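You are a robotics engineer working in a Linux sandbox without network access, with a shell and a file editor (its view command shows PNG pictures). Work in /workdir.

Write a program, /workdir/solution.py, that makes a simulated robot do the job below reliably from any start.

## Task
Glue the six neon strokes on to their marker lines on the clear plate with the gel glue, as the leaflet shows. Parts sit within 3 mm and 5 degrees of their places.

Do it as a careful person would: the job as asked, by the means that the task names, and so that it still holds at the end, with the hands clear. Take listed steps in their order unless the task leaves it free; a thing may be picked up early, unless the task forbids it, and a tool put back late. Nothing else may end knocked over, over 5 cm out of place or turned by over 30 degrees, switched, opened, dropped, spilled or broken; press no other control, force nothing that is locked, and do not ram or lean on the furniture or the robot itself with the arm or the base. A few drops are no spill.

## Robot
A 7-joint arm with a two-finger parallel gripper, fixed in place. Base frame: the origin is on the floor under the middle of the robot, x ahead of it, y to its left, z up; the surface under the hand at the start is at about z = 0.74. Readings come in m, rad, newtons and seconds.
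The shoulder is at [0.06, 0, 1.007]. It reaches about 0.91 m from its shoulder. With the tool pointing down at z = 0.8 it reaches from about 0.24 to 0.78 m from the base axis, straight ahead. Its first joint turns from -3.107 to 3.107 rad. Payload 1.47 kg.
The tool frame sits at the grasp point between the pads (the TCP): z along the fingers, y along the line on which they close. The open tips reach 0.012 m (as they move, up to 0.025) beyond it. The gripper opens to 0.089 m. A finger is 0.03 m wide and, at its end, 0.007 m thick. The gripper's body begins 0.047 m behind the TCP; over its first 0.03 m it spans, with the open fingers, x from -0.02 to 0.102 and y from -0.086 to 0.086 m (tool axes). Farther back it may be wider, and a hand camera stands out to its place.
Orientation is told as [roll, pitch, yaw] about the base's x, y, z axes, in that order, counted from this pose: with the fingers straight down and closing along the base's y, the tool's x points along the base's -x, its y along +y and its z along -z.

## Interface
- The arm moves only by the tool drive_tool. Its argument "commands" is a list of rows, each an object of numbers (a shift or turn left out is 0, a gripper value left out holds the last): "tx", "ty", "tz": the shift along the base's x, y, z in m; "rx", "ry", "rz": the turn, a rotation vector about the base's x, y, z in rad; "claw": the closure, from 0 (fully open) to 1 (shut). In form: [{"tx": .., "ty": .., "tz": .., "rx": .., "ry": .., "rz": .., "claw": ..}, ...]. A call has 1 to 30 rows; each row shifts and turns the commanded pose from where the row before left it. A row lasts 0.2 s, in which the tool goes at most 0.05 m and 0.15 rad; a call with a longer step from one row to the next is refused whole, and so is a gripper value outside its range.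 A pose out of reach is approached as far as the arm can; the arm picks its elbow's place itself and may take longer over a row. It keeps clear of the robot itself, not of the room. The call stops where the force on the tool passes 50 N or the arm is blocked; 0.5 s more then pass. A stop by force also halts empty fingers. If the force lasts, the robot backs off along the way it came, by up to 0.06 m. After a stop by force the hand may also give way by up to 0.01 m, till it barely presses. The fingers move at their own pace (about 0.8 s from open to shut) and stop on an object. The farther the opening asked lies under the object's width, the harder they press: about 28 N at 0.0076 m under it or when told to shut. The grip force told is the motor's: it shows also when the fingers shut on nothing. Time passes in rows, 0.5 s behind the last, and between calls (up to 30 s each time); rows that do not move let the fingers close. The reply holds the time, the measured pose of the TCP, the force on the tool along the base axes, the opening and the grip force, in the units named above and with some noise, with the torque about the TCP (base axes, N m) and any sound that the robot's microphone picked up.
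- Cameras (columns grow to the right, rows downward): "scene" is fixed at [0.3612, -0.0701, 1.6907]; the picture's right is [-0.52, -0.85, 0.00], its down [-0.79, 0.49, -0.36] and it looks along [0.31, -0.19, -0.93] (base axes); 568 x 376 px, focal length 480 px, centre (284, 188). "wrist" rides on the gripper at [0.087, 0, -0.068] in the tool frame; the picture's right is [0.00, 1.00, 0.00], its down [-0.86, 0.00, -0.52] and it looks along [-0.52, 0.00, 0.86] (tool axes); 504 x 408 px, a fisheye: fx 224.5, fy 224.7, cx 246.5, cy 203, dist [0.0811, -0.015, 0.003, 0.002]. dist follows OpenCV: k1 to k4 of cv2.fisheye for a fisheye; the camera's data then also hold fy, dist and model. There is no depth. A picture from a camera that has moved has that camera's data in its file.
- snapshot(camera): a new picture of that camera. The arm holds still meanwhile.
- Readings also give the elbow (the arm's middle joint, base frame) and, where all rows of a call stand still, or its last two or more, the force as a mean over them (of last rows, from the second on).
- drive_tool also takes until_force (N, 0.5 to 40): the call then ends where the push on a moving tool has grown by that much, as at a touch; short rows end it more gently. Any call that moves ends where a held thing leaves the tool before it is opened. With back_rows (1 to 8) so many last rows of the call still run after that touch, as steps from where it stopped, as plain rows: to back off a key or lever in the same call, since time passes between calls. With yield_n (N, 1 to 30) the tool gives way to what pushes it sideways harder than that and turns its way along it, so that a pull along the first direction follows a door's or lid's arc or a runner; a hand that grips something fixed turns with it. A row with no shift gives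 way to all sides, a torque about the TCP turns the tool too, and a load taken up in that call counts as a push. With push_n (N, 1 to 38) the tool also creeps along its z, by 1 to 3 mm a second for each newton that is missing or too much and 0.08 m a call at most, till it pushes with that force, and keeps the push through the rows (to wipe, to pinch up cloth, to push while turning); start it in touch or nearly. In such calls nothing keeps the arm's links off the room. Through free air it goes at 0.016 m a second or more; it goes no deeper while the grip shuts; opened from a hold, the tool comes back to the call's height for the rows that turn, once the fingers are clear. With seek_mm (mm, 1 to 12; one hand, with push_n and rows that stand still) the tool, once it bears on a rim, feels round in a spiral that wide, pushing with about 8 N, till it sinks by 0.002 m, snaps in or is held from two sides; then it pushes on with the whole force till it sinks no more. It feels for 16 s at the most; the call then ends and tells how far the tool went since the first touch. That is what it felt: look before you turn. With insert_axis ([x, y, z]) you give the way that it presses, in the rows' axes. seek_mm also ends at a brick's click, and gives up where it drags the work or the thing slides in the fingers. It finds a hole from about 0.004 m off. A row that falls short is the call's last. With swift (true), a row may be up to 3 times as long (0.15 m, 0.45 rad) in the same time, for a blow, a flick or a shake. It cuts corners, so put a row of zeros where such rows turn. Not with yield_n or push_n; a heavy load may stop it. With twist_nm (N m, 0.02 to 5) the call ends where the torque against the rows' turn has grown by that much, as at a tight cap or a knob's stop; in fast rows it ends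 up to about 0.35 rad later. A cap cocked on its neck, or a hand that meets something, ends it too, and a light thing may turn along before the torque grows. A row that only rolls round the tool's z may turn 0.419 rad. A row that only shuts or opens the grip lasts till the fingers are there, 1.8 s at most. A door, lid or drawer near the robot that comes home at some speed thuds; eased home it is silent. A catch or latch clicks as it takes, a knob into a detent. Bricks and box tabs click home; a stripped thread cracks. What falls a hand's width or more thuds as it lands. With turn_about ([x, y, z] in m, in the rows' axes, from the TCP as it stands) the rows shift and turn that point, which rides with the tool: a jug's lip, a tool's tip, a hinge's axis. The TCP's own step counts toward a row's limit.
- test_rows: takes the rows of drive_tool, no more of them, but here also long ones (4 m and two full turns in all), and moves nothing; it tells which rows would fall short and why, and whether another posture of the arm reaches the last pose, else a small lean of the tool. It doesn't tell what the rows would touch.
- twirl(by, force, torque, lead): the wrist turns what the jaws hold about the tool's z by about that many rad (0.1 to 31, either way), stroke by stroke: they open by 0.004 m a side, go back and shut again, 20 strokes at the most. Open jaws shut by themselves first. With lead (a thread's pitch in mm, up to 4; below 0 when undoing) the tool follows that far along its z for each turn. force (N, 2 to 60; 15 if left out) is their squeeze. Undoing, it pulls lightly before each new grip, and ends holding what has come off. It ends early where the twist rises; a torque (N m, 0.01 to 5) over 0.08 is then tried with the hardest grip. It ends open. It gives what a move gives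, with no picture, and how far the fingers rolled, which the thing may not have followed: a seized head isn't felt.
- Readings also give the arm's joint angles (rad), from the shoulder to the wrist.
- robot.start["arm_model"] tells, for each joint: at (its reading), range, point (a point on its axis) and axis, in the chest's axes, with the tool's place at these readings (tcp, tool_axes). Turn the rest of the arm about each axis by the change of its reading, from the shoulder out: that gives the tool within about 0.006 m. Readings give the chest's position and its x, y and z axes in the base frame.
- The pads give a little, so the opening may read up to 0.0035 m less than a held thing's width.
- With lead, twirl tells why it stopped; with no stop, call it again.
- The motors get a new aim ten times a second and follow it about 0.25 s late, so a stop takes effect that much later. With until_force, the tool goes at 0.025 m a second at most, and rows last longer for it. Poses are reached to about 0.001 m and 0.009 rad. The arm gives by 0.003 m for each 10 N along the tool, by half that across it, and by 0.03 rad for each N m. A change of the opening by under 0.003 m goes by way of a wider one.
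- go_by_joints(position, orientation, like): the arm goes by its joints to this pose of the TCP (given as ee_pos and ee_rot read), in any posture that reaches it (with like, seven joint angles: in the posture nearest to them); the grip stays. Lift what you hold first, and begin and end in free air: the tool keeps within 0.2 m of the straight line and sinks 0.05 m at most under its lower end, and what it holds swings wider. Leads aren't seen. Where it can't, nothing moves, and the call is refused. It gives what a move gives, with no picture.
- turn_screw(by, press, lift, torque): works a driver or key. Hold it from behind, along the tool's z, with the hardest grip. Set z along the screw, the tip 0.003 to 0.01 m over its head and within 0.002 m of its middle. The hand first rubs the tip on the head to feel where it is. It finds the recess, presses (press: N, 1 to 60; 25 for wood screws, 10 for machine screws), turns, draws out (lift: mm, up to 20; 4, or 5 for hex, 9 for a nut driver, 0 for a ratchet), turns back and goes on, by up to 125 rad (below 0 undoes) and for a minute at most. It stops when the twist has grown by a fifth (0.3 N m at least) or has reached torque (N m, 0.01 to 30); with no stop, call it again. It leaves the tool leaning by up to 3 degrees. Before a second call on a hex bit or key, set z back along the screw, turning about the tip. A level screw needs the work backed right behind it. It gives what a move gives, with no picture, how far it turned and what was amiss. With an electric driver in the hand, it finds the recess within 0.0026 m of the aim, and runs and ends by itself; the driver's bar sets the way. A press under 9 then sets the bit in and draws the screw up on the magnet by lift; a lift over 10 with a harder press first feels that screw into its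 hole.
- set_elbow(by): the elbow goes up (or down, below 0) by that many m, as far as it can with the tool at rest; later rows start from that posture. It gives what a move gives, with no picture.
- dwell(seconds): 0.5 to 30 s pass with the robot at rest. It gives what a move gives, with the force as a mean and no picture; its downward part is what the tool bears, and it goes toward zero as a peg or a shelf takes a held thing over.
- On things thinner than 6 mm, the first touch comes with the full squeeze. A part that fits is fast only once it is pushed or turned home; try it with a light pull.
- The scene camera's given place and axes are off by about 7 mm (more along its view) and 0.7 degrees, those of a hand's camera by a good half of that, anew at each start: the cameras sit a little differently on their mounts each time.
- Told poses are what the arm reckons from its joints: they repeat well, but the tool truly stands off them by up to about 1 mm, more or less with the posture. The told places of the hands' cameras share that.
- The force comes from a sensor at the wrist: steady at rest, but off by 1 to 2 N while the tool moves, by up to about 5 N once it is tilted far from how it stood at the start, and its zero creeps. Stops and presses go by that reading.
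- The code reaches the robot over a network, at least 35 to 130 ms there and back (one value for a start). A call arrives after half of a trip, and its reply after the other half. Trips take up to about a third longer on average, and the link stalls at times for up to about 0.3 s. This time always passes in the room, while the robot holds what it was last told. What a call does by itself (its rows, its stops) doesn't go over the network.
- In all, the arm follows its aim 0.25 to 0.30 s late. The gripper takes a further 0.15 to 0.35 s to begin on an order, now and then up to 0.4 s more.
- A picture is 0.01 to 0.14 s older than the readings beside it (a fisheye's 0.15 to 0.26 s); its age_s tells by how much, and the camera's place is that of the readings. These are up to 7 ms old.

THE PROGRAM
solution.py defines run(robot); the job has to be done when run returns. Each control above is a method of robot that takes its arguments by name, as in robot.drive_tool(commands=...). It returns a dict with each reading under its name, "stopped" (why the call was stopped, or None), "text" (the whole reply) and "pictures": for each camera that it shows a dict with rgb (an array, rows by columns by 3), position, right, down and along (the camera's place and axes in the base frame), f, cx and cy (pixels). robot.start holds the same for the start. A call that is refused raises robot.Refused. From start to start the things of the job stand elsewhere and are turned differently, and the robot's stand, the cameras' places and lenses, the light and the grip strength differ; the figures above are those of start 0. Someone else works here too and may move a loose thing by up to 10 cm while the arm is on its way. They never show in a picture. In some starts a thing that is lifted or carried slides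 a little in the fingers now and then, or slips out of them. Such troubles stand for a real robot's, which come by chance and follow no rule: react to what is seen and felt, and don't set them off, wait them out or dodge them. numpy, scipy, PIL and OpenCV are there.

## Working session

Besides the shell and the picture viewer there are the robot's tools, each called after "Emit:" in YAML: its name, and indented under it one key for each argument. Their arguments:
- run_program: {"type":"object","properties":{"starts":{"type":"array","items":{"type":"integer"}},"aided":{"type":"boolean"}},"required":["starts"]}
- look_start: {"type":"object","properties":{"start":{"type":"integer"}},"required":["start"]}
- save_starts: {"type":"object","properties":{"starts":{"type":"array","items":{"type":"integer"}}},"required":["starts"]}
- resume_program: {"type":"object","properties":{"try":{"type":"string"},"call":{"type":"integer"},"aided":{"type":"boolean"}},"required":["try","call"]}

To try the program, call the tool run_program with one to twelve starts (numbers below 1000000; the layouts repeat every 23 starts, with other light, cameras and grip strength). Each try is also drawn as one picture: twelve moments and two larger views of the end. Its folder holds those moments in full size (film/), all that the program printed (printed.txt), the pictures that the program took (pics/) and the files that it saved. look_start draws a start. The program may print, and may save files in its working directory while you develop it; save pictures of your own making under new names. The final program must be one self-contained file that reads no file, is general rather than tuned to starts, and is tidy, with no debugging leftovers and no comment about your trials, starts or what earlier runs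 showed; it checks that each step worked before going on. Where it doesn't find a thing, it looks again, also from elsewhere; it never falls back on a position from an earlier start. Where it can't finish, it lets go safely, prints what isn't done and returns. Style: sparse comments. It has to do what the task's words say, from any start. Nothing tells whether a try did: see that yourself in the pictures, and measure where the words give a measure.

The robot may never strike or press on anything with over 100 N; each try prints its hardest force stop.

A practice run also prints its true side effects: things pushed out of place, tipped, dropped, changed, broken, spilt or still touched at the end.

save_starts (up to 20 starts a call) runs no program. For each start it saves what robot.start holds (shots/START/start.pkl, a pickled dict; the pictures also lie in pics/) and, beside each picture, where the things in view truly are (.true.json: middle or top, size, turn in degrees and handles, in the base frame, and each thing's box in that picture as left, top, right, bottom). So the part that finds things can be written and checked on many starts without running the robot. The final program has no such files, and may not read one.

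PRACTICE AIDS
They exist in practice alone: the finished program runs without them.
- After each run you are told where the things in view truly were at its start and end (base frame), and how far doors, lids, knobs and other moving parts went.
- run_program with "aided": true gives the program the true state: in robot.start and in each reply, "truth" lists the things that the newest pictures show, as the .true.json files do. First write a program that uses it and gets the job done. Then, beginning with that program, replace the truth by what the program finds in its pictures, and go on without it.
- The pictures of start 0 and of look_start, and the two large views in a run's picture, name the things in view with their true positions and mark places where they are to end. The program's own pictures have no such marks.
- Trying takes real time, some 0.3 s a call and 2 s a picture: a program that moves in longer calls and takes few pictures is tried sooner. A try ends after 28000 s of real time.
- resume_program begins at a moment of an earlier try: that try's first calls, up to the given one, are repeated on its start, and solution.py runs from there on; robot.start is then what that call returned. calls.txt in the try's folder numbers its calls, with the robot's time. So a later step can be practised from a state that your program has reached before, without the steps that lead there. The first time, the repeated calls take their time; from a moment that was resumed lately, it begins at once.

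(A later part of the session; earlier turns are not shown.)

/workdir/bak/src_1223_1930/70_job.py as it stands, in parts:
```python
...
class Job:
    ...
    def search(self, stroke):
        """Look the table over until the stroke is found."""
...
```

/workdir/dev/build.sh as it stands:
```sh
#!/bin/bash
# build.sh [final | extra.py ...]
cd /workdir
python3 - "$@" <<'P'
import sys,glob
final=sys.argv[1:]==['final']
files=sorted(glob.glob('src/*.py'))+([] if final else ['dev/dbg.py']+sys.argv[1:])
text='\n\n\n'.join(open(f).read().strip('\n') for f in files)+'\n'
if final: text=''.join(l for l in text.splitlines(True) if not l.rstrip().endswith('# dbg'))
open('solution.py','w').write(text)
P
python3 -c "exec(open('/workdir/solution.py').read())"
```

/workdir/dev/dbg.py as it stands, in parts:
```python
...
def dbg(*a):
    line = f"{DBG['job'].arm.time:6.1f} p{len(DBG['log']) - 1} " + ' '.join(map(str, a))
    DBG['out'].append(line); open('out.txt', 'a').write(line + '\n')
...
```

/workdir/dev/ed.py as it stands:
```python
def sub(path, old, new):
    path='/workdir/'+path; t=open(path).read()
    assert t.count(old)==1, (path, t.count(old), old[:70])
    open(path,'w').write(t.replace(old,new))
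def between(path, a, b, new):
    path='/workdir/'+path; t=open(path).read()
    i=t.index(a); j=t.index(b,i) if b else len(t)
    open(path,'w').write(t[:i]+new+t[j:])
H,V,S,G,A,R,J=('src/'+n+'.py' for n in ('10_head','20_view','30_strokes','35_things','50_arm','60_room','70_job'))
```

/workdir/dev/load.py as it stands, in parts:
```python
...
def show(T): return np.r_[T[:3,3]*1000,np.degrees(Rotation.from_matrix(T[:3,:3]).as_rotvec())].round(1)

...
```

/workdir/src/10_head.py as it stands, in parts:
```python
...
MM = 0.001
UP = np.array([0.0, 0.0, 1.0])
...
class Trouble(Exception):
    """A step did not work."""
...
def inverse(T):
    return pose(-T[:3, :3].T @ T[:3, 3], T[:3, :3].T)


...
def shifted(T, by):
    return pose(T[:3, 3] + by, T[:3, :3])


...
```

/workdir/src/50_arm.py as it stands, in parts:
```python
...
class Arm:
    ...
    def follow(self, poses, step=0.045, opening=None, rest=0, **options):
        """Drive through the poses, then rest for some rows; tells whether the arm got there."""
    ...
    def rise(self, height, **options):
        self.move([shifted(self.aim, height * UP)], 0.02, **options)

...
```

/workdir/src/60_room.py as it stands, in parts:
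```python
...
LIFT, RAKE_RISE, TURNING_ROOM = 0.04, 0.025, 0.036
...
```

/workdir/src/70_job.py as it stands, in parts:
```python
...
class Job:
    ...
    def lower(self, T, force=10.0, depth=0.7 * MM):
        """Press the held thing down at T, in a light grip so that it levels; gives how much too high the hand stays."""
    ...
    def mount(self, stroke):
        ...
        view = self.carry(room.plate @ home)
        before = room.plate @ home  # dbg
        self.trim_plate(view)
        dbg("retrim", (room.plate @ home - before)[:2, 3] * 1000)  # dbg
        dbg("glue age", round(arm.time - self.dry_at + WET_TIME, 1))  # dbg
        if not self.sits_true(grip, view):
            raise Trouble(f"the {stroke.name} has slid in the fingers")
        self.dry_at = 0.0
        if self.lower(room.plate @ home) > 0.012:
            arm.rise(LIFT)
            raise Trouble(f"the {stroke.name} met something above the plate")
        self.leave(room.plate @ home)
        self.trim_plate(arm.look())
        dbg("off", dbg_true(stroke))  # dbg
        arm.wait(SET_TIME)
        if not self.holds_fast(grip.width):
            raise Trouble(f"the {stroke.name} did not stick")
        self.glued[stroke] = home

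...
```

```bash
cd /workdir; sed -n 50,169p src/30_strokes.py; cat dev/dbg.py | head -28; cat dev/load.py
```

```text
        """0 to 1: the share of the outline that lies on the shape's, times that of the shape in colour."""
        allowed = 0.5 * MM + 0.8 * norm(T[:3, 3] - self.origin) / self.view.focal[0]
        on_edge = np.abs(self.gaps(shape, T)[~self.doubtful]) < allowed
        core = self.view.project(apply(T, shape.core))
        coloured = self.view.sample(self.mask, core) > 0
        lit = self.view.sample(self.view.shade, core) > 0.3
        return on_edge.sum() / (len(on_edge) + 1) * coloured.sum() / max((coloured | lit).sum(), 1)


def fit(shape, outlines, start, spread, pivot=np.eye(4)):
    """The best pose near start; spread tells how far it may be shifted and turned in the pivot's frame."""
    free, doubtful = np.flatnonzero(spread), np.concatenate([o.doubtful for o in outlines])
    weight = np.sqrt(max(len(doubtful) / len(outlines) / 60, 1))

    def place(x):
        step = np.zeros(6)
        step[free] = x[1:] * np.asarray(spread)[free]
        return start @ pivot @ nudge(step) @ inverse(pivot)

    def misfit(x):
        T = place(x)
        gaps = np.concatenate([o.gaps(shape, T) for o in outlines]) / MM - 0.3 * x[0]
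        gaps = np.where(doubtful, np.maximum(gaps - 0.3, 0), gaps)
        return np.r_[gaps / (0.25 + gaps ** 2) ** 0.25 * 2, weight * x]

    return place(least_squares(misfit, np.zeros(len(free) + 1), xtol=1e-3, ftol=1e-3, max_nfev=25).x)


ANYHOW = (0.02, 0.02, 0.02, 0.5, 0.5, 0.5)
ASKEW = (0.02, 0.02, 0.01, 0.1, 0.1, 0.5)
SLOPING = (0.02, 0.02, 0.01, 0, 0.15, 0.5)
ON_LEVEL = (0.02, 0.02, 0, 0, 0, 0.5)
UPRIGHT = (0.01, 0.01, 0, 0, 0, 0)
CREPT = (5 * MM, 0.3 * MM, 0, 0, 0, 0.05)
SAGGED = (0.1 * MM, 0.4 * MM, 0.01, 0.004, 0, 0.01)
ROLLED = (0.01, 0.4 * MM, 0.01, 0.004, 0, 0.01)
SWUNG = (1 * MM, 0.4 * MM, 0.01, 0.004, 0.1, 0)
TIPPED = (2 * MM, 1 * MM, 0.01, 0.2, 0.1, 0)


def sightings(shape, view, z):
    """(score, pose) for each spot that could be this shape, standing at height z."""
    mask, found = colour_mask(view, shape.colour, 3), []
    for spot in contours(mask):
        points = view.on_level(spot[::len(spot) // 100 + 1], z + shape.core[:, 2].mean())[:, :2]
        middle = points.mean(0)
        if norm(middle - SHOULDER[:2]) > 1.0 or not shape.could_cover(points - middle):
            continue
        outline = Outline(view, mask, [spot])
        T = fit(shape, [outline], flat_pose(*middle, z, shape.rough_yaw(points - middle)), ON_LEVEL)
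        found.append((outline.agreement(shape, T) * (1 - outline.doubtful.mean()), T))
    return found


def find(shape, views, z):
    """Where the pictures agree that the shape stands, or None."""
    seen = [s for view in views for s in sightings(shape, view, z) if s[0] > 0.5]

    def support(sighting):
        return sum(score ** 4 for score, T in seen if norm(T[:3, 3] - sighting[1][:3, 3]) < 8 * MM) + sighting[0]

    best = max(seen, key=support, default=None)
    return best[1] if best and support(best) > 1.2 else None


def outline_near(shape, view, T, others):
    """The outline of the shape's colour around T, less that of look-alikes; None if there is none."""
    mask = colour_mask(view, shape.colour, 7)
    core = cKDTree(view.project(apply(T, shape.core)))
    spots = [c for c in contours(mask) if core.query(c)[0].min() < 40]
    if not spots:
        return None
    outline = Outline(view, mask, spots)
    for other, place in others:
        if other.colour == shape.colour:
            outline.keep(outline.gaps(other, place) > 1.5 * MM)
    return outline


def refit(shape, views, start, spread, others=(), pivot=np.eye(4)):
    """(agreement, pose) of a shape that is expected near start; others are look-alikes with their poses."""
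    outlines, T = [o for o in (outline_near(shape, view, start, others) for view in views) if o], start
    for limit in (12 * MM, 4 * MM):
        for outline in outlines:
            outline.keep(outline.gaps(shape, T) < limit)
        outlines = [o for o in outlines if (~o.doubtful).sum() >= 12]
        if len(outlines) < min(len(views), 2):
            return 0.0, start
        T = fit(shape, outlines, start if limit > 5 * MM else T, spread, pivot)
        if isinstance(shape, Stroke) and not isinstance(shape, Tumbled):
            for o in outlines:
                o.doubtful |= shape.on_cut_end(apply(inverse(T), o.origin), o.rays @ T[:3, :3])
    return np.mean([o.agreement(shape, T) for o in outlines]), T


def mismatch(stroke, view, T, others):
    """The area (pixels) where the picture belies the stroke's pose: its colour outside it, or none inside."""
    corners = view.project(apply(T, stroke.skin([0.0, HEIGHT], 5 * MM)))
    low, high = (np.clip(c, 0, view.size - 1).astype(int) for c in (corners.min(0) - 25, corners.max(0) + 25))
    pixels = np.stack(np.meshgrid(*(np.arange(a, b + 1, 2) for a, b in zip(low, high))), axis=-1)
    rays, window = view.rays(pixels.reshape(-1, 2)), (pixels[..., 1], pixels[..., 0])

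    def gaps(shape, place):
        return shape.gaps(apply(inverse(place), view.camera[:3, 3]), rays @ place[:3, :3]).reshape(pixels.shape[:2])

    gap, coloured = gaps(stroke, T), colour_mask(view, stroke.colour, 9)[window] > 0
    spots = cv2.connectedComponents(coloured.astype(np.uint8))[1]
    extra = np.isin(spots, spots[coloured & (gap < 0)]) & (gap > 2 * MM)
    for other, place in others:
        if other.colour == stroke.colour:
            extra &= gaps(other, place) > 2.5 * MM
    missing = (gap < -1.5 * MM) & ~coloured & (view.shade[window] > 0.45)
    return 4 * int(cv2.morphologyEx((extra | missing).astype(np.uint8), cv2.MORPH_OPEN, np.ones((2, 2))).sum())


def pinch_of(shape, in_hand):
    """The frame, in the thing's own, in which it can sag and swing between the pads."""
    tool = inverse(in_hand)
    spot = shape.core[norm(shape.core - apply(tool, (0, 0, 0.015))).argmin()]
    return flat_pose(*spot, np.arctan2(-tool[0, 1], tool[1, 1]))
import pickle
DBG = dict(log=[], out=[], truth={}, job=None)
TN = dict(zip([s.name for s in STROKES] + ['glue bottle'], ['blue neon vee', 'long blue neon stroke', 'short green neon stroke', 'long green neon stroke', 'orange neon curl', 'pink neon hook', 'gel glue bottle']))
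np.set_printoptions(precision=2, suppress=True, linewidth=170)
def show(T): return np.r_[T[:3, 3] * 1000, np.degrees(Rotation.from_matrix(T[:3, :3]).as_rotvec())].round(1)
def dbg(*a):
    line = f"{DBG['job'].arm.time:6.1f} p{len(DBG['log']) - 1} " + ' '.join(map(str, a))
    DBG['out'].append(line); open('out.txt', 'a').write(line + '\n')
def dbg_start(job): DBG.update(job=job, log=[], out=[], truth={})
def dbg_look(arm, camera):
    r = arm.robot.snapshot(camera=camera); job = DBG['job']
    DBG['truth'] = {t['name']: t for t in r.get('truth') or []}
    DBG['log'].append(dict(cam=camera, pic=r['pictures'][camera], tool=arm.tool, told=arm.view(r['pictures'][camera], camera).told, opening=arm.opening, truth=r.get('truth'), time=arm.time, mount=arm.mounts['wrist'].copy(),
        held=job.held and job.held.name, in_hand=job.in_hand, plate=job.room and job.room.plate, strokes=job.room and {s.name: T for s, T in job.room.things.items()}))
    return arm.view(r['pictures'][camera], camera)
def dbg_err(thing, T):
    t = {t['name']: t for t in DBG['job'].arm.reading.get('truth') or []}.get(TN[thing.name]) and DBG['truth'].get(TN[thing.name]) or DBG['truth'].get(TN[thing.name])
    if not t: return ''
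    if isinstance(thing, Fallen): return f"err {((apply(T @ thing.upright, (0, 0, .0485 if thing.thing is BOTTLE else .008)) - t['centre']) * 1000).round(1)} tilt {t['tilt']}"
    if isinstance(thing, Tumbled): return f"err {((apply(T, (thing.hull.min(0) + thing.hull.max(0)) / 2) - t['centre']) * 1000).round(1)} tilt {t['tilt']} / {np.degrees(tilt_of(T)):.0f}"
    if thing is BOTTLE: return f"err {((apply(T, (0, 0, .0485)) - t['centre']) * 1000).round(1)} tilt {t['tilt']}"
    k = thing.skin([0.0])[:, :2]; c = apply(T, np.r_[(k.min(0) + k.max(0)) / 2, .008])
    dy = np.degrees(wrap(yaw_of(T) - np.radians(t['yaw']))); dy = (dy + 90) % 180 - 90 if thing.straight else dy
    return f"err {((c - t['centre']) * 1000).round(1)} {dy:.0f} tilt {t['tilt']}"
def dbg_survey(job, views):
    dbg('survey', show(job.room.plate), 'found', len(job.room.things), 'leaflets', [show(l)[[0, 1, 5]].tolist() for l in job.room.leaflets], 'mount', job.arm.mounts['wrist'] * 1000)
def dbg_end(job):
    pickle.dump(DBG['log'], open('log.pkl', 'wb'))
import glob,pickle,numpy as np
for f in sorted(glob.glob('/workdir/src/*.py')): exec(compile(open(f).read(),f,'exec'))
np.set_printoptions(precision=2,suppress=True,linewidth=170)
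def load(path):
    L=pickle.load(open(path,'rb')); m={'wrist':np.zeros(6),'scene':np.zeros(6)}; T={}
    for l in L:
        l['v']=mkview(l['pic'],m[l['cam']],l['tool'])
        for t in l.get('truth') or []: T[t['name']]=t
    return L,T
TN=dict(zip([s.name for s in STROKES],['blue neon vee','long blue neon stroke','short green neon stroke','long green neon stroke','orange neon curl','pink neon hook']))
def true_pose(s,t):
    c=np.array(t.get('middle',t.get('centre'))); yaw=np.radians(t['turn'] if 'turn' in t else t['yaw'])
    k=s.skin([0.0])[:,:2]; bb=(k.min(0)+k.max(0))/2
    return flat_pose(c[0],c[1],c[2]-0.008,yaw)@pose(at_height(-bb,0))
def survey(n):
    L,T=load(glob.glob(f'/workdir/runs/01[56]_start{n}/log.pkl')[0])
    W=[l['v'] for l in L if l['cam']=='wrist']
    p=T['marked clear plate']; c=p.get('middle',p.get('centre'))
    P=calibrate(W,flat_pose(c[0],c[1],.747,-np.pi/2),True)
    return L,T,P
def tile(v,s,S,extra=(),size=250,outline=None):
    px=v.project(apply(S,s.core)); c=(px.min(0)+px.max(0))/2; h=max((px.max(0)-px.min(0)).max()/2+24,22); k=size/2/h
    M=np.array([[k,0,size/2-k*c[0]],[0,k,size/2-k*c[1]]]); im=cv2.warpAffine(v.rgb[...,::-1].copy(),M,(size,size),flags=cv2.INTER_CUBIC)
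    g=np.stack(np.meshgrid(np.arange(size),np.arange(size)),-1).reshape(-1,2); g=(g-M[:,2])/k
    for X,col in [(S,(0,0,255))]+[(e,(0,255,255)) for e in extra]:
        m=(s.gaps(apply(inverse(X),v.camera[:3,3]),v.rays(g)@X[:3,:3])<0).reshape(size,size).astype(np.uint8)
        cv2.drawContours(im,cv2.findContours(m,cv2.RETR_LIST,cv2.CHAIN_APPROX_NONE)[0],-1,col,1)
    if outline is not None:
        for q in outline: cv2.circle(im,tuple(np.int32(q*k+M[:,2]+.5)),1,(255,255,255),-1)
    return im[::-1,::-1].copy()
def sheet(tiles,cols=6,path='/tmp/a.png'):
    while len(tiles)%cols: tiles.append(tiles[0]*0)
    cv2.imwrite(path,np.vstack([np.hstack(tiles[k:k+cols]) for k in range(0,len(tiles),cols)]))
import json
from PIL import Image
def picview(f,mount,C):
    d=json.load(open(f[:-4]+'.json')); d['rgb']=np.array(Image.open(f).convert('RGB')); v=mkview(d,mount,None); v.tool=v.told@inverse(C); return v
def show(T): return np.r_[T[:3,3]*1000,np.degrees(Rotation.from_matrix(T[:3,:3]).as_rotvec())].round(1)

def make_room(n):
    L,T,P=survey(n); W=[l['v'] for l in L if l['cam']=='wrist']
    R=Room(P,find(BOTTLE_IN_HOLDER,W,.752),find_leaflets(W,P),bare_table(W))
    for s in STROKES: R.things[s]=true_pose(s,T[TN[s.name]])
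    R.note_clutter(); return R
BYNAME={s.name:s for s in STROKES+[BOTTLE]}
def runlog(n):
    L=pickle.load(open(glob.glob(f'/workdir/runs/{n:03d}_*/log.pkl' if isinstance(n,int) else f'/workdir/runs/{n}/log.pkl')[0],'rb'))
    for l in L:
        l['v']=mkview(l['pic'],l['mount'] if l['cam']=='wrist' else np.zeros(6),l['tool'],l.get('told')); l['T']={t['name']:t for t in l.get('truth') or []}
    return L
def recal(d,dz=0):
    import re
    L=runlog(d); level=float(re.search(r'level ([\d.]+)',open(f'/workdir/runs/{d}/out.txt').read())[1])+dz
    W=[l for l in L if l['cam']=='wrist']; m=W[10]['mount'].copy(); M=inverse(W[0]['tool'])@W[0]['v'].told
    for l in W: l['v']=mkview(l['pic'],m,l['tool']); l['v'].told=l['tool']@M
    P=W[10]['plate'].copy(); P[2,3]=level
    return L,calibrate([l['v'] for l in W[:10]],P,True)
def centre(s,T):
    k=s.skin([0.0])[:,:2]; return apply(T,np.r_[(k.min(0)+k.max(0))/2,.008])
def cases(*kinds):
    for d,kind,name,l,P in pickle.load(open('/tmp/cases.pkl','rb')):
        if kind in kinds:
            l['v']=mkview(l['pic'],l['mount'],l['tool']); l['v'].told=l['told']; yield d,kind,BYNAME.get(name),l,P

_View=View
def mkview(pic,mount,tool,told=None):
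    v=_View(pic,told_place(pic) if told is None else told,mount); v.tool=tool; return v

def dbg(*a): print('  dbg',*a)
def room_at(L,i):
    W=[l for l in L if l['cam']=='wrist'][:10]; V=[mkview(l['pic'],L[12]['mount'],l['tool'],l.get('told')) for l in W]; P=L[i]['plate']
    R=Room(P,find_holder(V,P[2,3]-PLATE_RISE+HOLDER_FLOOR),find_leaflets(V,P),bare_table(V))
    R.things={BYNAME[k]:T for k,T in L[10]['strokes'].items()}; R.note_clutter()
    R.things={BYNAME[k]:T for k,T in L[i]['strokes'].items() if k!='glue bottle'}; return R
```

```bash
cd /workdir; cp solution.py /tmp/sol_057.py; cat > dev/t84.py <<'P'
import sys,glob,re,numpy as np,collections
rows=[]
for d in sorted(sum([glob.glob(f'/workdir/runs/{int(a):03d}_*') for a in sys.argv[1:]],[])):
    L=open(d+'/out.txt').read().split('\n')
    for k,l in enumerate(L):
        m=re.search(r' off TRUE \[(.*?)\] (\S+) tilt (\d+)',l)
        if m:
            dn=[x for x in L[k-3:k] if ' down ' in x][-1]; c=[x for x in L[k-9:k] if ' carry ' in x][-1]
            a=re.search(r'down \[(.*?)\] \[(.*?)\] (\S+)',dn); ct=re.search(r'tilt (\d+)',c)
            rows.append((d[14:],re.search(r'carry (\D+) ',c)[1],int(ct[1]) if ct else -1,float(a[1].split()[2]),float(a[2].split(',')[2]),float(a[3]),int(m[3])))
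z=np.array([r[3] for r in rows]); g=np.array([r[5] for r in rows])
print(len(rows),'z pct',np.percentile(z,[1,10,50,90,99]),'grip pct',np.percentile(g,[1,10,50,90,99]))
for r in rows:
    if r[2]>=2 or r[3]>1.5 or r[6]>=2: print(*r)
P
python3 dev/t84.py 41 42 45 49 53 54 55 56 57
```

```text
636 z pct [-0.7 -0.3  0.2  1.   2.8] grip pct [3.3 3.9 4.8 7.2 7.7]
041_start103 long blue stroke 0 1.9 3.6 6.8 0
041_start103 pink hook 2 1.1 2.7 7.5 0
041_start112 blue vee 1 1.6 4.8 4.7 0
041_start113 blue vee 2 1.2 5.0 4.5 0
041_start113 orange curl 2 0.2 1.0 4.9 1
041_start117 short green stroke 0 2.1 6.8 7.0 0
041_start117 orange curl 2 0.6 0.6 3.9 0
042_start124 long green stroke 3 -0.7 0.0 4.1 0
042_start124 orange curl 3 0.5 2.9 4.0 3
042_start126 orange curl 3 0.1 3.2 3.4 2
042_start126 pink hook 3 2.3 4.9 4.5 0
042_start131 orange curl 2 -0.0 1.6 4.2 1
045_start134 pink hook 2 -0.4 1.6 5.0 0
045_start135 short green stroke 1 1.6 6.3 5.1 0
045_start136 long blue stroke 3 1.7 4.4 4.5 2
045_start137 blue vee 4 4.7 -0.1 7.3 0
045_start138 long blue stroke 0 1.6 4.1 4.5 0
045_start138 short green stroke 2 1.0 3.1 4.8 0
045_start138 long green stroke 2 0.4 3.9 4.8 2
045_start139 pink hook 5 3.3 3.9 5.6 0
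045_start144 long green stroke 4 1.3 4.2 5.1 0
045_start145 long blue stroke 1 2.0 5.3 4.8 0
045_start145 long green stroke 2 -0.5 0.8 4.9 0
045_start145 pink hook 3 2.5 7.5 5.0 3
049_start145 long blue stroke 2 0.4 6.6 5.3 0
049_start145 orange curl 3 0.8 2.2 4.9 2
049_start146 long blue stroke 2 0.7 3.1 3.8 1
049_start148 long blue stroke 0 1.9 4.9 6.5 0
049_start148 orange curl 4 0.9 2.7 4.4 2
049_start150 short green stroke 1 2.8 5.2 5.3 0
053_start131 long green stroke 2 0.0 3.9 4.1 0
053_start131 pink hook 0 2.3 4.6 4.8 3
053_start136 short green stroke 2 -0.4 1.2 4.5 0
053_start146 blue vee 3 2.2 6.6 4.2 2
053_start146 orange curl 3 0.2 1.2 3.5 2
053_start146 pink hook 3 1.8 4.8 3.6 0
053_start148 blue vee 9 1.3 3.7 6.1 0
053_start148 short green stroke 2 -0.2 -0.6 7.3 0
053_start152 blue vee 2 1.1 3.1 4.7 0
053_start156 long blue stroke 1 2.1 3.8 6.7 0
053_start158 long blue stroke 2 -0.1 0.0 4.6 1
053_start161 blue vee 2 1.3 2.1 4.5 0
053_start161 long green stroke 0 1.9 1.6 5.1 0
054_start156 short green stroke 2 1.6 4.9 6.6 0
054_start166 blue vee 3 2.8 5.4 6.2 0
054_start167 long green stroke 3 2.9 6.5 5.2 0
054_start168 blue vee 2 2.2 5.5 4.2 0
054_start170 blue vee 4 2.1 6.4 7.5 0
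055_start180 short green stroke 2 0.8 2.6 4.8 2
056_start168 long green stroke 0 1.5 0.0 3.5 2
056_start190 short green stroke 2 -0.3 0.9 3.4 0
057_start194 long blue stroke 0 2.4 4.7 3.7 0
057_start194 pink hook 0 2.1 3.7 4.3 3
057_start195 long green stroke 4 4.1 -0.4 6.9 0
057_start195 pink hook 4 3.4 -0.3 7.5 4
057_start196 long green stroke 3 2.8 6.1 5.8 0
057_start197 short green stroke 2 0.9 -0.8 7.6 1
057_start198 blue vee 0 8.1 -0.7 1.0 0
057_start199 long blue stroke 0 1.6 5.2 7.6 0
057_start199 orange curl 2 -0.2 1.9 4.0 1
057_start200 pink hook 5 1.6 3.9 4.9 0
057_start203 short green stroke 2 0.5 2.0 4.9 1
```

```bash
cd /workdir; cat > /tmp/exp.py <<'P'
import numpy as np
MODE='%s'
def run(robot):
    def rep(tag,r):
        s=robot.snapshot(camera='wrist'); t=[t for t in s['truth'] if 'hook' in t['name']][0]
        print(tag,round(r['time_s'],1),np.round(r['ee_pos'],4),r['wrist_force'],r['gripper_force'],r['opening'],(r['stopped'] or '')[:40],t['centre'],t['tilt'])
    r=robot.start; rep('start',r)
    rows=[{'tz':-0.00214}]*5
    if MODE=='deep':
        r=robot.drive_tool(commands=rows+[{'tz':-0.002}]*2,until_force=20); rep('pressed',r)
    if MODE=='open':
        r=robot.drive_tool(commands=rows[:-1]+[dict(rows[-1],claw=1-0.013/0.0888)],until_force=20); rep('pressed',r)
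    r=robot.drive_tool(commands=[{'claw':1-0.013/0.0888}]); rep('released',r)
    r=robot.dwell(seconds=3); rep('later',r)
P
python3 -c "open('/workdir/solution.py','w').write(open('/tmp/exp.py').read()%'deep')"
```

```text
(no output)
```

Emit:
resume_program:
  try: "057_start195"
  call: 483
  aided: true

```text
start 195: the program ran to its end; ended at 732 s after 7 calls; force stops 0; side effects: none; picture: runs/058_start195/film.png
truly, at the start (base frame, m): blue neon vee middle [0.623, 0.076, 0.748], turned 177.0 degrees; long blue neon stroke middle [0.391, -0.084, 0.748], turned 133.0 degrees; short green neon stroke middle [0.565, -0.36, 0.748], turned 75.0 degrees; long green neon stroke middle [0.462, -0.282, 0.748], turned 33.0 degrees; orange neon curl middle [0.751, 0.152, 0.748], turned 84.0 degrees; pink neon hook middle [0.654, -0.275, 0.748], turned -178.0 degrees; marked clear plate middle [0.62, -0.13, 0.745], turned -90.0 degrees; new module middle [0.57, 0.325, 0.749], turned -84.0 degrees; scrap tray middle [0.695, 0.285, 0.752], turned -90.0 degrees
truly, at the end (base frame, m): blue neon vee middle [0.619, -0.13, 0.755], turned -90.0 degrees; long blue neon stroke middle [0.661, -0.13, 0.755], turned 90.0 degrees; short green neon stroke middle [0.566, -0.13, 0.755], turned 90.0 degrees; long green neon stroke middle [0.538, -0.129, 0.755], turned 90.0 degrees; orange neon curl middle [0.68, -0.072, 0.755], turned -90.0 degrees; pink neon hook middle [0.689, -0.168, 0.755], turned -90.0 degrees; marked clear plate middle [0.62, -0.13, 0.745], turned -90.0 degrees; gel glue bottle middle [0.736, -0.324, 0.8], turned -90.0 degrees; cocktail sign leaflet middle [0.873, -0.212, 0.873], turned -89.0 degrees; green neon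 reel middle [0.895, -0.575, 0.758], turned -84.0 degrees
start 724.1 [ 0.7025 -0.1816  0.786 ] [0.1, 0.1, -0.3] 7.2 0.008  [0.689, -0.168, 0.763] 4
pressed 726.1 [ 0.703  -0.1818  0.776 ] [-2.6, -0.5, 7.1] 7.0 0.008  [0.689, -0.168, 0.755] 1
released 728.4 [ 0.7029 -0.1817  0.7759] [0.2, 0.0, -0.2] 0.0 0.0125  [0.689, -0.168, 0.755] 1
later 732.2 [ 0.7029 -0.1817  0.7759] [0.0, -0.1, -0.2] 0.1 0.0125  [0.689, -0.168, 0.755] 1
```

```bash
cd /workdir; cat > /tmp/exp.py <<'P'
import numpy as np
def run(robot):
    def rep(tag,r):
        s=robot.snapshot(camera='wrist'); t=[t for t in s['truth'] if 'hook' in t['name']][0]
        print(tag,round(r['time_s'],1),np.round(r['ee_pos'],4),r['wrist_force'],r['gripper_force'],r['opening'],(r['stopped'] or '')[:40],t['centre'],t['tilt'])
    r=robot.drive_tool(commands=[{'tz':-0.00214}]*5,until_force=16)
    print(round(r['time_s'],1),np.round(r['ee_pos'],4),r['wrist_force'],r['stopped'])
    r=robot.drive_tool(commands=[{'tz':-0.004}]); rep('pressed',r)
    r=robot.drive_tool(commands=[{'claw':1-0.013/0.0888}]); rep('released',r)
P
cp /tmp/exp.py solution.py
```

```text
(no output)
```

Emit:
resume_program:
  try: "057_start195"
  call: 483
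  aided: true

```text
start 195: the program ran to its end; ended at 728 s after 5 calls; force stops 0; side effects: none; picture: runs/059_start195/film.png
truly, at the start (base frame, m): blue neon vee middle [0.623, 0.076, 0.748], turned 177.0 degrees; long blue neon stroke middle [0.391, -0.084, 0.748], turned 133.0 degrees; short green neon stroke middle [0.565, -0.36, 0.748], turned 75.0 degrees; long green neon stroke middle [0.462, -0.282, 0.748], turned 33.0 degrees; orange neon curl middle [0.751, 0.152, 0.748], turned 84.0 degrees; pink neon hook middle [0.654, -0.275, 0.748], turned -178.0 degrees; marked clear plate middle [0.62, -0.13, 0.745], turned -90.0 degrees; new module middle [0.57, 0.325, 0.749], turned -84.0 degrees; scrap tray middle [0.695, 0.285, 0.752], turned -90.0 degrees
truly, at the end (base frame, m): blue neon vee middle [0.619, -0.13, 0.755], turned -90.0 degrees; long blue neon stroke middle [0.661, -0.13, 0.755], turned 90.0 degrees; short green neon stroke middle [0.566, -0.13, 0.755], turned 90.0 degrees; long green neon stroke middle [0.538, -0.129, 0.755], turned 90.0 degrees; orange neon curl middle [0.68, -0.072, 0.755], turned -90.0 degrees; pink neon hook middle [0.689, -0.168, 0.755], turned -90.0 degrees; marked clear plate middle [0.621, -0.13, 0.745], turned -90.0 degrees; gel glue bottle middle [0.736, -0.324, 0.8], turned -90.0 degrees; cocktail sign leaflet middle [0.873, -0.212, 0.873], turned -89.0 degrees; green neon reel middle [0.895, -0.575, 0.758], turned -84.0 degrees
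725.6 [ 0.7027 -0.1815  0.7791] [-3.1, 1.2, 5.7] None
pressed 726.4 [ 0.7031 -0.1818  0.7757] [-2.7, -0.2, 6.2] 7.8 0.008  [0.689, -0.168, 0.755] 0
released 728.3 [ 0.7031 -0.1818  0.7757] [0.0, -0.1, -0.1] 0.0 0.0125  [0.689, -0.168, 0.755] 0
```

```bash
cd /workdir; python3 - <<'P'
exec(open('/workdir/dev/ed.py').read())
sub(J,'''        if self.lower(room.plate @ home) > 0.012:
            arm.rise(LIFT)
            raise Trouble(f"the {stroke.name} met something above the plate")
''','''        high = self.lower(room.plate @ home, force=16.0)
        if high > 0.012:
            arm.rise(LIFT)
            raise Trouble(f"the {stroke.name} met something above the plate")
        if high > 1.2 * MM:  # it stands on one end: press it level before the glue grabs
            arm.follow([shifted(arm.aim, -min(high, 4 * MM) * UP)])
            dbg("pressed", show(inverse(room.plate @ home) @ self.held_at), arm.reading["wrist_force"])  # dbg
''')
P
dev/build.sh
```

```text
(no output)
```

Emit:
run_program:
  starts: [195,204,205,206,207,208,209,210,211,212,213,214]
  aided: true

```text
start 195: the program ran to its end; ended at 813 s after 541 calls; force stops 0; side effects: none; picture: runs/060_start195/film.png
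truly, at the start (base frame, m): blue neon vee middle [0.623, 0.076, 0.748], turned 177.0 degrees; long blue neon stroke middle [0.391, -0.084, 0.748], turned 133.0 degrees; short green neon stroke middle [0.565, -0.36, 0.748], turned 75.0 degrees; long green neon stroke middle [0.462, -0.282, 0.748], turned 33.0 degrees; orange neon curl middle [0.751, 0.152, 0.748], turned 84.0 degrees; pink neon hook middle [0.654, -0.275, 0.748], turned -178.0 degrees; marked clear plate middle [0.62, -0.13, 0.745], turned -90.0 degrees; new module middle [0.57, 0.325, 0.749], turned -84.0 degrees; scrap tray middle [0.695, 0.285, 0.752], turned -90.0 degrees
truly, at the end (base frame, m): blue neon vee middle [0.618, -0.13, 0.755], turned -90.0 degrees; long blue neon stroke middle [0.66, -0.13, 0.755], turned 90.0 degrees; short green neon stroke middle [0.565, -0.131, 0.755], turned 90.0 degrees; long green neon stroke middle [0.537, -0.131, 0.755], turned 90.0 degrees; orange neon curl middle [0.68, -0.072, 0.755], turned -90.0 degrees; pink neon hook middle [0.689, -0.168, 0.755], turned -90.0 degrees; marked clear plate middle [0.62, -0.13, 0.745], turned -90.0 degrees; gel glue bottle middle [0.736, -0.325, 0.8], turned 38.0 degrees; cocktail sign leaflet middle [0.873, -0.212, 0.873], turned -89.0 degrees
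the arm did not get there (stopped in row 13: the held thing left the tool; the commanded pose is now the measured one); trying again

start 204: the program ran to its end; ended at 730 s after 467 calls; force stops 0; side effects: none; picture: runs/060_start204/film.png
truly, at the start (base frame, m): blue neon vee middle [0.631, 0.022, 0.748], turned 83.0 degrees; long blue neon stroke middle [0.724, 0.056, 0.748], turned -69.0 degrees; short green neon stroke middle [0.327, -0.438, 0.748], turned -1.0 degrees; long green neon stroke middle [0.609, -0.393, 0.748], turned -167.0 degrees; orange neon curl middle [0.534, -0.045, 0.748], turned -122.0 degrees; pink neon hook middle [0.529, -0.496, 0.748], turned 159.0 degrees; new module middle [0.52, 0.225, 0.749], turned -84.0 degrees; scrap tray middle [0.645, 0.185, 0.752], turned -90.0 degrees; arrow sign board middle [0.57, 0.415, 0.763], turned -90.0 degrees; marked clear plate middle [0.57, -0.23, 0.745], turned -90.0 degrees
truly, at the end (base frame, m): blue neon vee middle [0.569, -0.23, 0.755], turned -90.0 degrees; long blue neon stroke middle [0.61, -0.231, 0.756], turned 90.0 degrees; short green neon stroke middle [0.514, -0.23, 0.755], turned 90.0 degrees; long green neon stroke middle [0.488, -0.23, 0.756], turned -90.0 degrees; orange neon curl middle [0.63, -0.172, 0.755], turned -89.0 degrees; pink neon hook middle [0.639, -0.268, 0.755], turned -90.0 degrees; marked clear plate middle [0.57, -0.23, 0.745], turned -90.0 degrees; gel glue bottle middle [0.685, -0.425, 0.8], turned -90.0 degrees; cocktail sign leaflet middle [0.869, -0.23, 0.873], turned -90.0 degrees

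start 205: the program ran to its end; ended at 1239 s after 807 calls; force stops 0; side effects: none; picture: runs/060_start205/film.png
truly, at the start (base frame, m): blue neon vee middle [0.579, 0.237, 0.748], turned -96.0 degrees; long blue neon stroke middle [0.45, 0.166, 0.748], turned 26.0 degrees; short green neon stroke middle [0.432, 0.041, 0.748], turned 39.0 degrees; long green neon stroke middle [0.569, -0.314, 0.748], turned -55.0 degrees; orange neon curl middle [0.782, 0.261, 0.748], turned 119.0 degrees; pink neon hook middle [0.476, -0.317, 0.748], turned 6.0 degrees; marked clear plate middle [0.57, -0.03, 0.745], turned -90.0 degrees; gel glue bottle middle [0.685, -0.225, 0.8], turned -90.0 degrees
truly, at the end (base frame, m): blue neon vee middle [0.569, -0.029, 0.756], turned -90.0 degrees; long blue neon stroke middle [0.609, -0.03, 0.755], turned -90.0 degrees; short green neon stroke middle [0.513, -0.029, 0.755], turned 90.0 degrees; long green neon stroke middle [0.486, -0.03, 0.755], turned -90.0 degrees; orange neon curl middle [0.63, 0.029, 0.755], turned -90.0 degrees; pink neon hook middle [0.638, -0.066, 0.755], turned -90.0 degrees; marked clear plate middle [0.57, -0.029, 0.745], turned -90.0 degrees; gel glue bottle middle [0.684, -0.225, 0.8], turned -29.0 degrees; cocktail sign leaflet middle [0.841, -0.087, 0.873], turned -90.0 degrees
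the arm did not get there (stopped in row 10: the held thing left the tool; the commanded pose is now the measured one); trying again
the arm did not get there (stopped in row 8: the held thing left the tool; the commanded pose is now the measured one); trying again
the arm did not get there (stopped in row 29: the held thing left the tool; the commanded pose is now the measured one); trying again
the arm did not get there (stopped in row 10: the held thing left the tool; the commanded pose is now the measured one); trying again

start 206: the program ran to its end; ended at 1042 s after 669 calls; force stops 0; side effects: none; picture: runs/060_start206/film.png
truly, at the start (base frame, m): blue neon vee middle [0.579, 0.155, 0.748], turned 165.0 degrees; long blue neon stroke middle [0.413, 0.058, 0.748], turned -26.0 degrees; short green neon stroke middle [0.516, -0.355, 0.748], turned 13.0 degrees; long green neon stroke middle [0.417, -0.296, 0.748], turned -159.0 degrees; orange neon curl middle [0.592, 0.05, 0.748], turned -37.0 degrees; pink neon hook middle [0.595, -0.357, 0.748], turned -111.0 degrees; new module middle [0.52, 0.325, 0.749], turned -84.0 degrees; scrap tray middle [0.645, 0.285, 0.752], turned -90.0 degrees; marked clear plate middle [0.57, -0.13, 0.745], turned -90.0 degrees
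truly, at the end (base frame, m): blue neon vee middle [0.568, -0.13, 0.755], turned -90.0 degrees; long blue neon stroke middle [0.61, -0.128, 0.755], turned -90.0 degrees; short green neon stroke middle [0.514, -0.129, 0.755], turned 91.0 degrees; long green neon stroke middle [0.488, -0.129, 0.755], turned -90.0 degrees; orange neon curl middle [0.629, -0.071, 0.755], turned -91.0 degrees; pink neon hook middle [0.638, -0.167, 0.755], turned -90.0 degrees; marked clear plate middle [0.57, -0.129, 0.745], turned -90.0 degrees; gel glue bottle middle [0.685, -0.325, 0.8], turned -73.0 degrees; cocktail sign leaflet middle [0.838, -0.045, 0.873], turned -96.0 degrees
the fingers did not close on the blue vee; trying again
the arm did not get there (stopped in row 10: the held thing left the tool; the commanded pose is now the measured one); trying again
the arm did not get there (stopped in row 2: the held thing left the tool; the commanded pose is now the measured one); trying again

start 207: the program ran to its end; ended at 693 s after 447 calls; force stops 0; side effects: none; picture: runs/060_start207/film.png
truly, at the start (base frame, m): blue neon vee middle [0.751, -0.003, 0.748], turned -22.0 degrees; long blue neon stroke middle [0.555, -0.016, 0.748], turned 54.0 degrees; short green neon stroke middle [0.632, -0.115, 0.748], turned 154.0 degrees; long green neon stroke middle [0.518, -0.435, 0.748], turned 108.0 degrees; orange neon curl middle [0.709, -0.112, 0.748], turned -132.0 degrees; pink neon hook middle [0.55, -0.613, 0.748], turned 150.0 degrees; new module middle [0.57, 0.175, 0.749], turned -84.0 degrees; scrap tray middle [0.695, 0.135, 0.752], turned -90.0 degrees; arrow sign board middle [0.62, 0.365, 0.763], turned -90.0 degrees
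truly, at the end (base frame, m): blue neon vee middle [0.618, -0.279, 0.755], turned -90.0 degrees; long blue neon stroke middle [0.66, -0.28, 0.755], turned 90.0 degrees; short green neon stroke middle [0.565, -0.28, 0.755], turned 90.0 degrees; long green neon stroke middle [0.537, -0.279, 0.756], turned 91.0 degrees; orange neon curl middle [0.681, -0.221, 0.755], turned -90.0 degrees; pink neon hook middle [0.688, -0.316, 0.755], turned -89.0 degrees; marked clear plate middle [0.62, -0.28, 0.745], turned -90.0 degrees; gel glue bottle middle [0.736, -0.475, 0.8], turned -90.0 degrees

start 208: the program ran to its end; ended at 742 s after 474 calls; force stops 0; side effects: none; picture: runs/060_start208/film.png
truly, at the start (base frame, m): blue neon vee middle [0.734, 0.098, 0.748], turned 23.0 degrees; long blue neon stroke middle [0.884, -0.039, 0.748], turned -104.0 degrees; short green neon stroke middle [0.557, -0.001, 0.748], turned 132.0 degrees; long green neon stroke middle [0.54, -0.266, 0.748], turned 64.0 degrees; orange neon curl middle [0.706, 0.216, 0.748], turned -75.0 degrees; pink neon hook middle [0.707, -0.296, 0.748], turned -122.0 degrees
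truly, at the end (base frame, m): blue neon vee middle [0.718, -0.13, 0.755], turned -90.0 degrees; long blue neon stroke middle [0.76, -0.13, 0.756], turned -91.0 degrees; short green neon stroke middle [0.665, -0.13, 0.755], turned 90.0 degrees; long green neon stroke middle [0.638, -0.13, 0.755], turned 89.0 degrees; orange neon curl middle [0.78, -0.073, 0.756], turned -90.0 degrees; pink neon hook middle [0.788, -0.167, 0.755], turned -90.0 degrees; marked clear plate middle [0.72, -0.13, 0.745], turned -90.0 degrees; gel glue bottle middle [0.836, -0.326, 0.8], turned -89.0 degrees

start 209: the program ran to its end; ended at 830 s after 512 calls; force stops 0; side effects: none; picture: runs/060_start209/film.png
truly, at the start (base frame, m): blue neon vee middle [0.683, 0.091, 0.748], turned 148.0 degrees; long blue neon stroke middle [0.464, 0.025, 0.748], turned -80.0 degrees; short green neon stroke middle [0.464, -0.401, 0.748], turned -41.0 degrees; long green neon stroke middle [0.712, -0.224, 0.748], turned 76.0 degrees; orange neon curl middle [0.705, -0.02, 0.748], turned 92.0 degrees; pink neon hook middle [0.608, -0.428, 0.748], turned 27.0 degrees; marked clear plate middle [0.57, -0.18, 0.745], turned -90.0 degrees; gel glue bottle middle [0.685, -0.375, 0.8], turned -90.0 degrees
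truly, at the end (base frame, m): blue neon vee middle [0.569, -0.181, 0.755], turned -90.0 degrees; long blue neon stroke middle [0.611, -0.18, 0.755], turned -90.0 degrees; short green neon stroke middle [0.516, -0.181, 0.755], turned -90.0 degrees; long green neon stroke middle [0.488, -0.18, 0.755], turned 90.0 degrees; orange neon curl middle [0.63, -0.123, 0.755], turned -90.0 degrees; pink neon hook middle [0.638, -0.217, 0.755], turned -90.0 degrees; marked clear plate middle [0.57, -0.18, 0.745], turned -90.0 degrees; gel glue bottle middle [0.686, -0.375, 0.8], turned -91.0 degrees; cocktail sign leaflet middle [0.86, -0.205, 0.873], turned -88.0 degrees
the fingers met something at the blue vee; trying again

start 210: the program ran to its end; ended at 1029 s after 714 calls; force stops 0; side effects: none; picture: runs/060_start210/film.png
truly, at the start (base frame, m): blue neon vee middle [0.534, 0.034, 0.748], turned -55.0 degrees; long blue neon stroke middle [0.374, -0.029, 0.748], turned 79.0 degrees; short green neon stroke middle [0.544, -0.068, 0.748], turned -152.0 degrees; long green neon stroke middle [0.633, -0.464, 0.748], turned -75.0 degrees; orange neon curl middle [0.684, 0.013, 0.748], turned -63.0 degrees; pink neon hook middle [0.553, -0.497, 0.748], turned -34.0 degrees; marked clear plate middle [0.57, -0.23, 0.745], turned -90.0 degrees; gel glue bottle middle [0.685, -0.425, 0.8], turned -90.0 degrees; cocktail sign leaflet middle [0.839, -0.258, 0.873], turned -88.0 degrees
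truly, at the end (base frame, m): blue neon vee middle [0.568, -0.23, 0.755], turned -90.0 degrees; long blue neon stroke middle [0.61, -0.231, 0.755], turned 90.0 degrees; short green neon stroke middle [0.515, -0.231, 0.756], turned 90.0 degrees; long green neon stroke middle [0.486, -0.231, 0.756], turned -90.0 degrees; orange neon curl middle [0.63, -0.172, 0.756], turned -91.0 degrees; pink neon hook middle [0.638, -0.267, 0.755], turned -90.0 degrees; marked clear plate middle [0.57, -0.23, 0.745], turned -90.0 degrees; gel glue bottle middle [0.686, -0.426, 0.8], turned 101.0 degrees; cocktail sign leaflet middle [0.839, -0.258, 0.873], turned -88.0 degrees
the glue bottle slipped out of the fingers; trying again
the fingers did not close on the short green stroke; trying again
the arm did not get there (stopped in row 12: the held thing left the tool; the commanded pose is now the measured one); trying again

start 211: the program ran to its end; ended at 708 s after 471 calls; force stops 0; side effects: none; picture: runs/060_start211/film.png
truly, at the start (base frame, m): blue neon vee middle [0.64, 0.157, 0.748], turned -96.0 degrees; long blue neon stroke middle [0.408, 0.112, 0.748], turned -98.0 degrees; short green neon stroke middle [0.431, -0.224, 0.748], turned 68.0 degrees; long green neon stroke middle [0.405, -0.057, 0.748], turned 64.0 degrees; orange neon curl middle [0.723, 0.171, 0.748], turned -25.0 degrees; pink neon hook middle [0.736, -0.055, 0.748], turned 91.0 degrees; marked clear plate middle [0.57, -0.08, 0.745], turned -90.0 degrees; new module middle [0.52, 0.375, 0.749], turned -84.0 degrees; scrap tray middle [0.645, 0.335, 0.752], turned -90.0 degrees; gel glue bottle middle [0.685, -0.275, 0.8], turned -90.0 degrees
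truly, at the end (base frame, m): blue neon vee middle [0.568, -0.079, 0.756], turned -90.0 degrees; long blue neon stroke middle [0.611, -0.079, 0.755], turned -90.0 degrees; short green neon stroke middle [0.516, -0.079, 0.755], turned 90.0 degrees; long green neon stroke middle [0.488, -0.08, 0.755], turned 90.0 degrees; orange neon curl middle [0.63, -0.021, 0.755], turned -89.0 degrees; pink neon hook middle [0.638, -0.117, 0.756], turned -90.0 degrees; marked clear plate middle [0.571, -0.079, 0.745], turned -90.0 degrees; gel glue bottle middle [0.685, -0.275, 0.8], turned -88.0 degrees; cocktail sign leaflet middle [0.869, -0.08, 0.873], turned -90.0 degrees
the fingers did not close on the blue vee; trying again

start 212: the program ran to its end; ended at 1438 s after 946 calls; force stops 0; side effects: none; picture: runs/060_start212/film.png
truly, at the start (base frame, m): blue neon vee middle [0.626, 0.016, 0.748], turned 84.0 degrees; long blue neon stroke middle [0.37, -0.082, 0.748], turned -3.0 degrees; short green neon stroke middle [0.425, -0.178, 0.748], turned -116.0 degrees; long green neon stroke middle [0.708, -0.503, 0.748], turned -8.0 degrees; orange neon curl middle [0.701, 0.046, 0.748], turned -98.0 degrees; pink neon hook middle [0.416, -0.393, 0.748], turned 85.0 degrees; marked clear plate middle [0.62, -0.18, 0.745], turned -90.0 degrees
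truly, at the end (base frame, m): blue neon vee middle [0.619, -0.18, 0.755], turned -90.0 degrees; long blue neon stroke middle [0.661, -0.18, 0.755], turned -90.0 degrees; short green neon stroke middle [0.565, -0.181, 0.756], turned -90.0 degrees; long green neon stroke middle [0.538, -0.181, 0.755], turned 90.0 degrees; orange neon curl middle [0.68, -0.123, 0.756], turned -90.0 degrees; pink neon hook middle [0.688, -0.218, 0.755], turned -90.0 degrees; marked clear plate middle [0.621, -0.18, 0.745], turned -90.0 degrees; gel glue bottle middle [0.736, -0.375, 0.8], turned -25.0 degrees
the arm did not get there (stopped in row 26: the held thing left the tool; the commanded pose is now the measured one); trying again
the arm did not get there (stopped in row 15: the held thing left the tool; the commanded pose is now the measured one); trying again
the arm did not get there (stopped in row 12: the held thing left the tool; the commanded pose is now the measured one); trying again
the blue vee slipped out of the fingers; trying again
the orange curl has slid in the fingers; trying again
the arm did not get there (stopped in row 15: the held thing left the tool; the commanded pose is now the measured one); trying again
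the arm did not get there (stopped in row 2: the held thing left the tool; the commanded pose is now the measured one); trying again

start 213: the program ran to its end; ended at 820 s after 550 calls; force stops 0; side effects: none; picture: runs/060_start213/film.png
truly, at the start (base frame, m): blue neon vee middle [0.601, 0.115, 0.748], turned 159.0 degrees; long blue neon stroke middle [0.341, 0.055, 0.748], turned 152.0 degrees; short green neon stroke middle [0.405, -0.174, 0.748], turned 122.0 degrees; long green neon stroke middle [0.69, -0.403, 0.748], turned -24.0 degrees; orange neon curl middle [0.404, 0.194, 0.748], turned -62.0 degrees; pink neon hook middle [0.421, -0.258, 0.748], turned -96.0 degrees; new module middle [0.52, 0.375, 0.749], turned -84.0 degrees; scrap tray middle [0.645, 0.335, 0.752], turned -90.0 degrees; arrow sign board middle [0.57, 0.565, 0.763], turned -90.0 degrees
truly, at the end (base frame, m): blue neon vee middle [0.57, -0.079, 0.755], turned -90.0 degrees; long blue neon stroke middle [0.61, -0.08, 0.755], turned 90.0 degrees; short green neon stroke middle [0.515, -0.081, 0.755], turned 90.0 degrees; long green neon stroke middle [0.487, -0.079, 0.755], turned -89.0 degrees; orange neon curl middle [0.63, -0.023, 0.755], turned -91.0 degrees; pink neon hook middle [0.637, -0.117, 0.755], turned -90.0 degrees; marked clear plate middle [0.57, -0.08, 0.745], turned -90.0 degrees; gel glue bottle middle [0.686, -0.275, 0.8], turned -87.0 degrees; cocktail sign leaflet middle [0.843, -0.07, 0.873], turned -96.0 degrees
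the fingers did not close on the long blue stroke; trying again

start 214: the program ran to its end; ended at 1049 s after 696 calls; force stops 0; side effects: none; picture: runs/060_start214/film.png
truly, at the start (base frame, m): blue neon vee middle [0.645, 0.041, 0.748], turned 128.0 degrees; long blue neon stroke middle [0.46, -0.025, 0.748], turned 33.0 degrees; short green neon stroke middle [0.576, -0.073, 0.748], turned -49.0 degrees; long green neon stroke middle [0.512, -0.513, 0.748], turned -102.0 degrees; orange neon curl middle [0.416, 0.061, 0.748], turned -95.0 degrees; pink neon hook middle [0.387, -0.198, 0.748], turned 9.0 degrees; new module middle [0.52, 0.225, 0.749], turned -84.0 degrees; arrow sign board middle [0.57, 0.415, 0.763], turned -90.0 degrees; scrap tray middle [0.645, 0.185, 0.752], turned -90.0 degrees; grey hood middle [0.585, 0.605, 0.754], turned -86.0 degrees
truly, at the end (base frame, m): blue neon vee middle [0.568, -0.229, 0.755], turned -90.0 degrees; long blue neon stroke middle [0.61, -0.229, 0.755], turned 90.0 degrees; short green neon stroke middle [0.515, -0.229, 0.755], turned -90.0 degrees; long green neon stroke middle [0.487, -0.229, 0.755], turned -90.0 degrees; orange neon curl middle [0.63, -0.172, 0.755], turned -90.0 degrees; pink neon hook middle [0.638, -0.267, 0.755], turned -90.0 degrees; marked clear plate middle [0.57, -0.229, 0.745], turned -90.0 degrees; gel glue bottle middle [0.685, -0.426, 0.8], turned 172.0 degrees; cocktail sign leaflet middle [0.844, -0.164, 0.873], turned -88.0 degrees
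the arm did not get there (stopped in row 13: the held thing left the tool; the commanded pose is now the measured one); trying again
the glue bottle slipped out of the fingers; trying again
the glue bottle slipped out of the fingers; trying again
```

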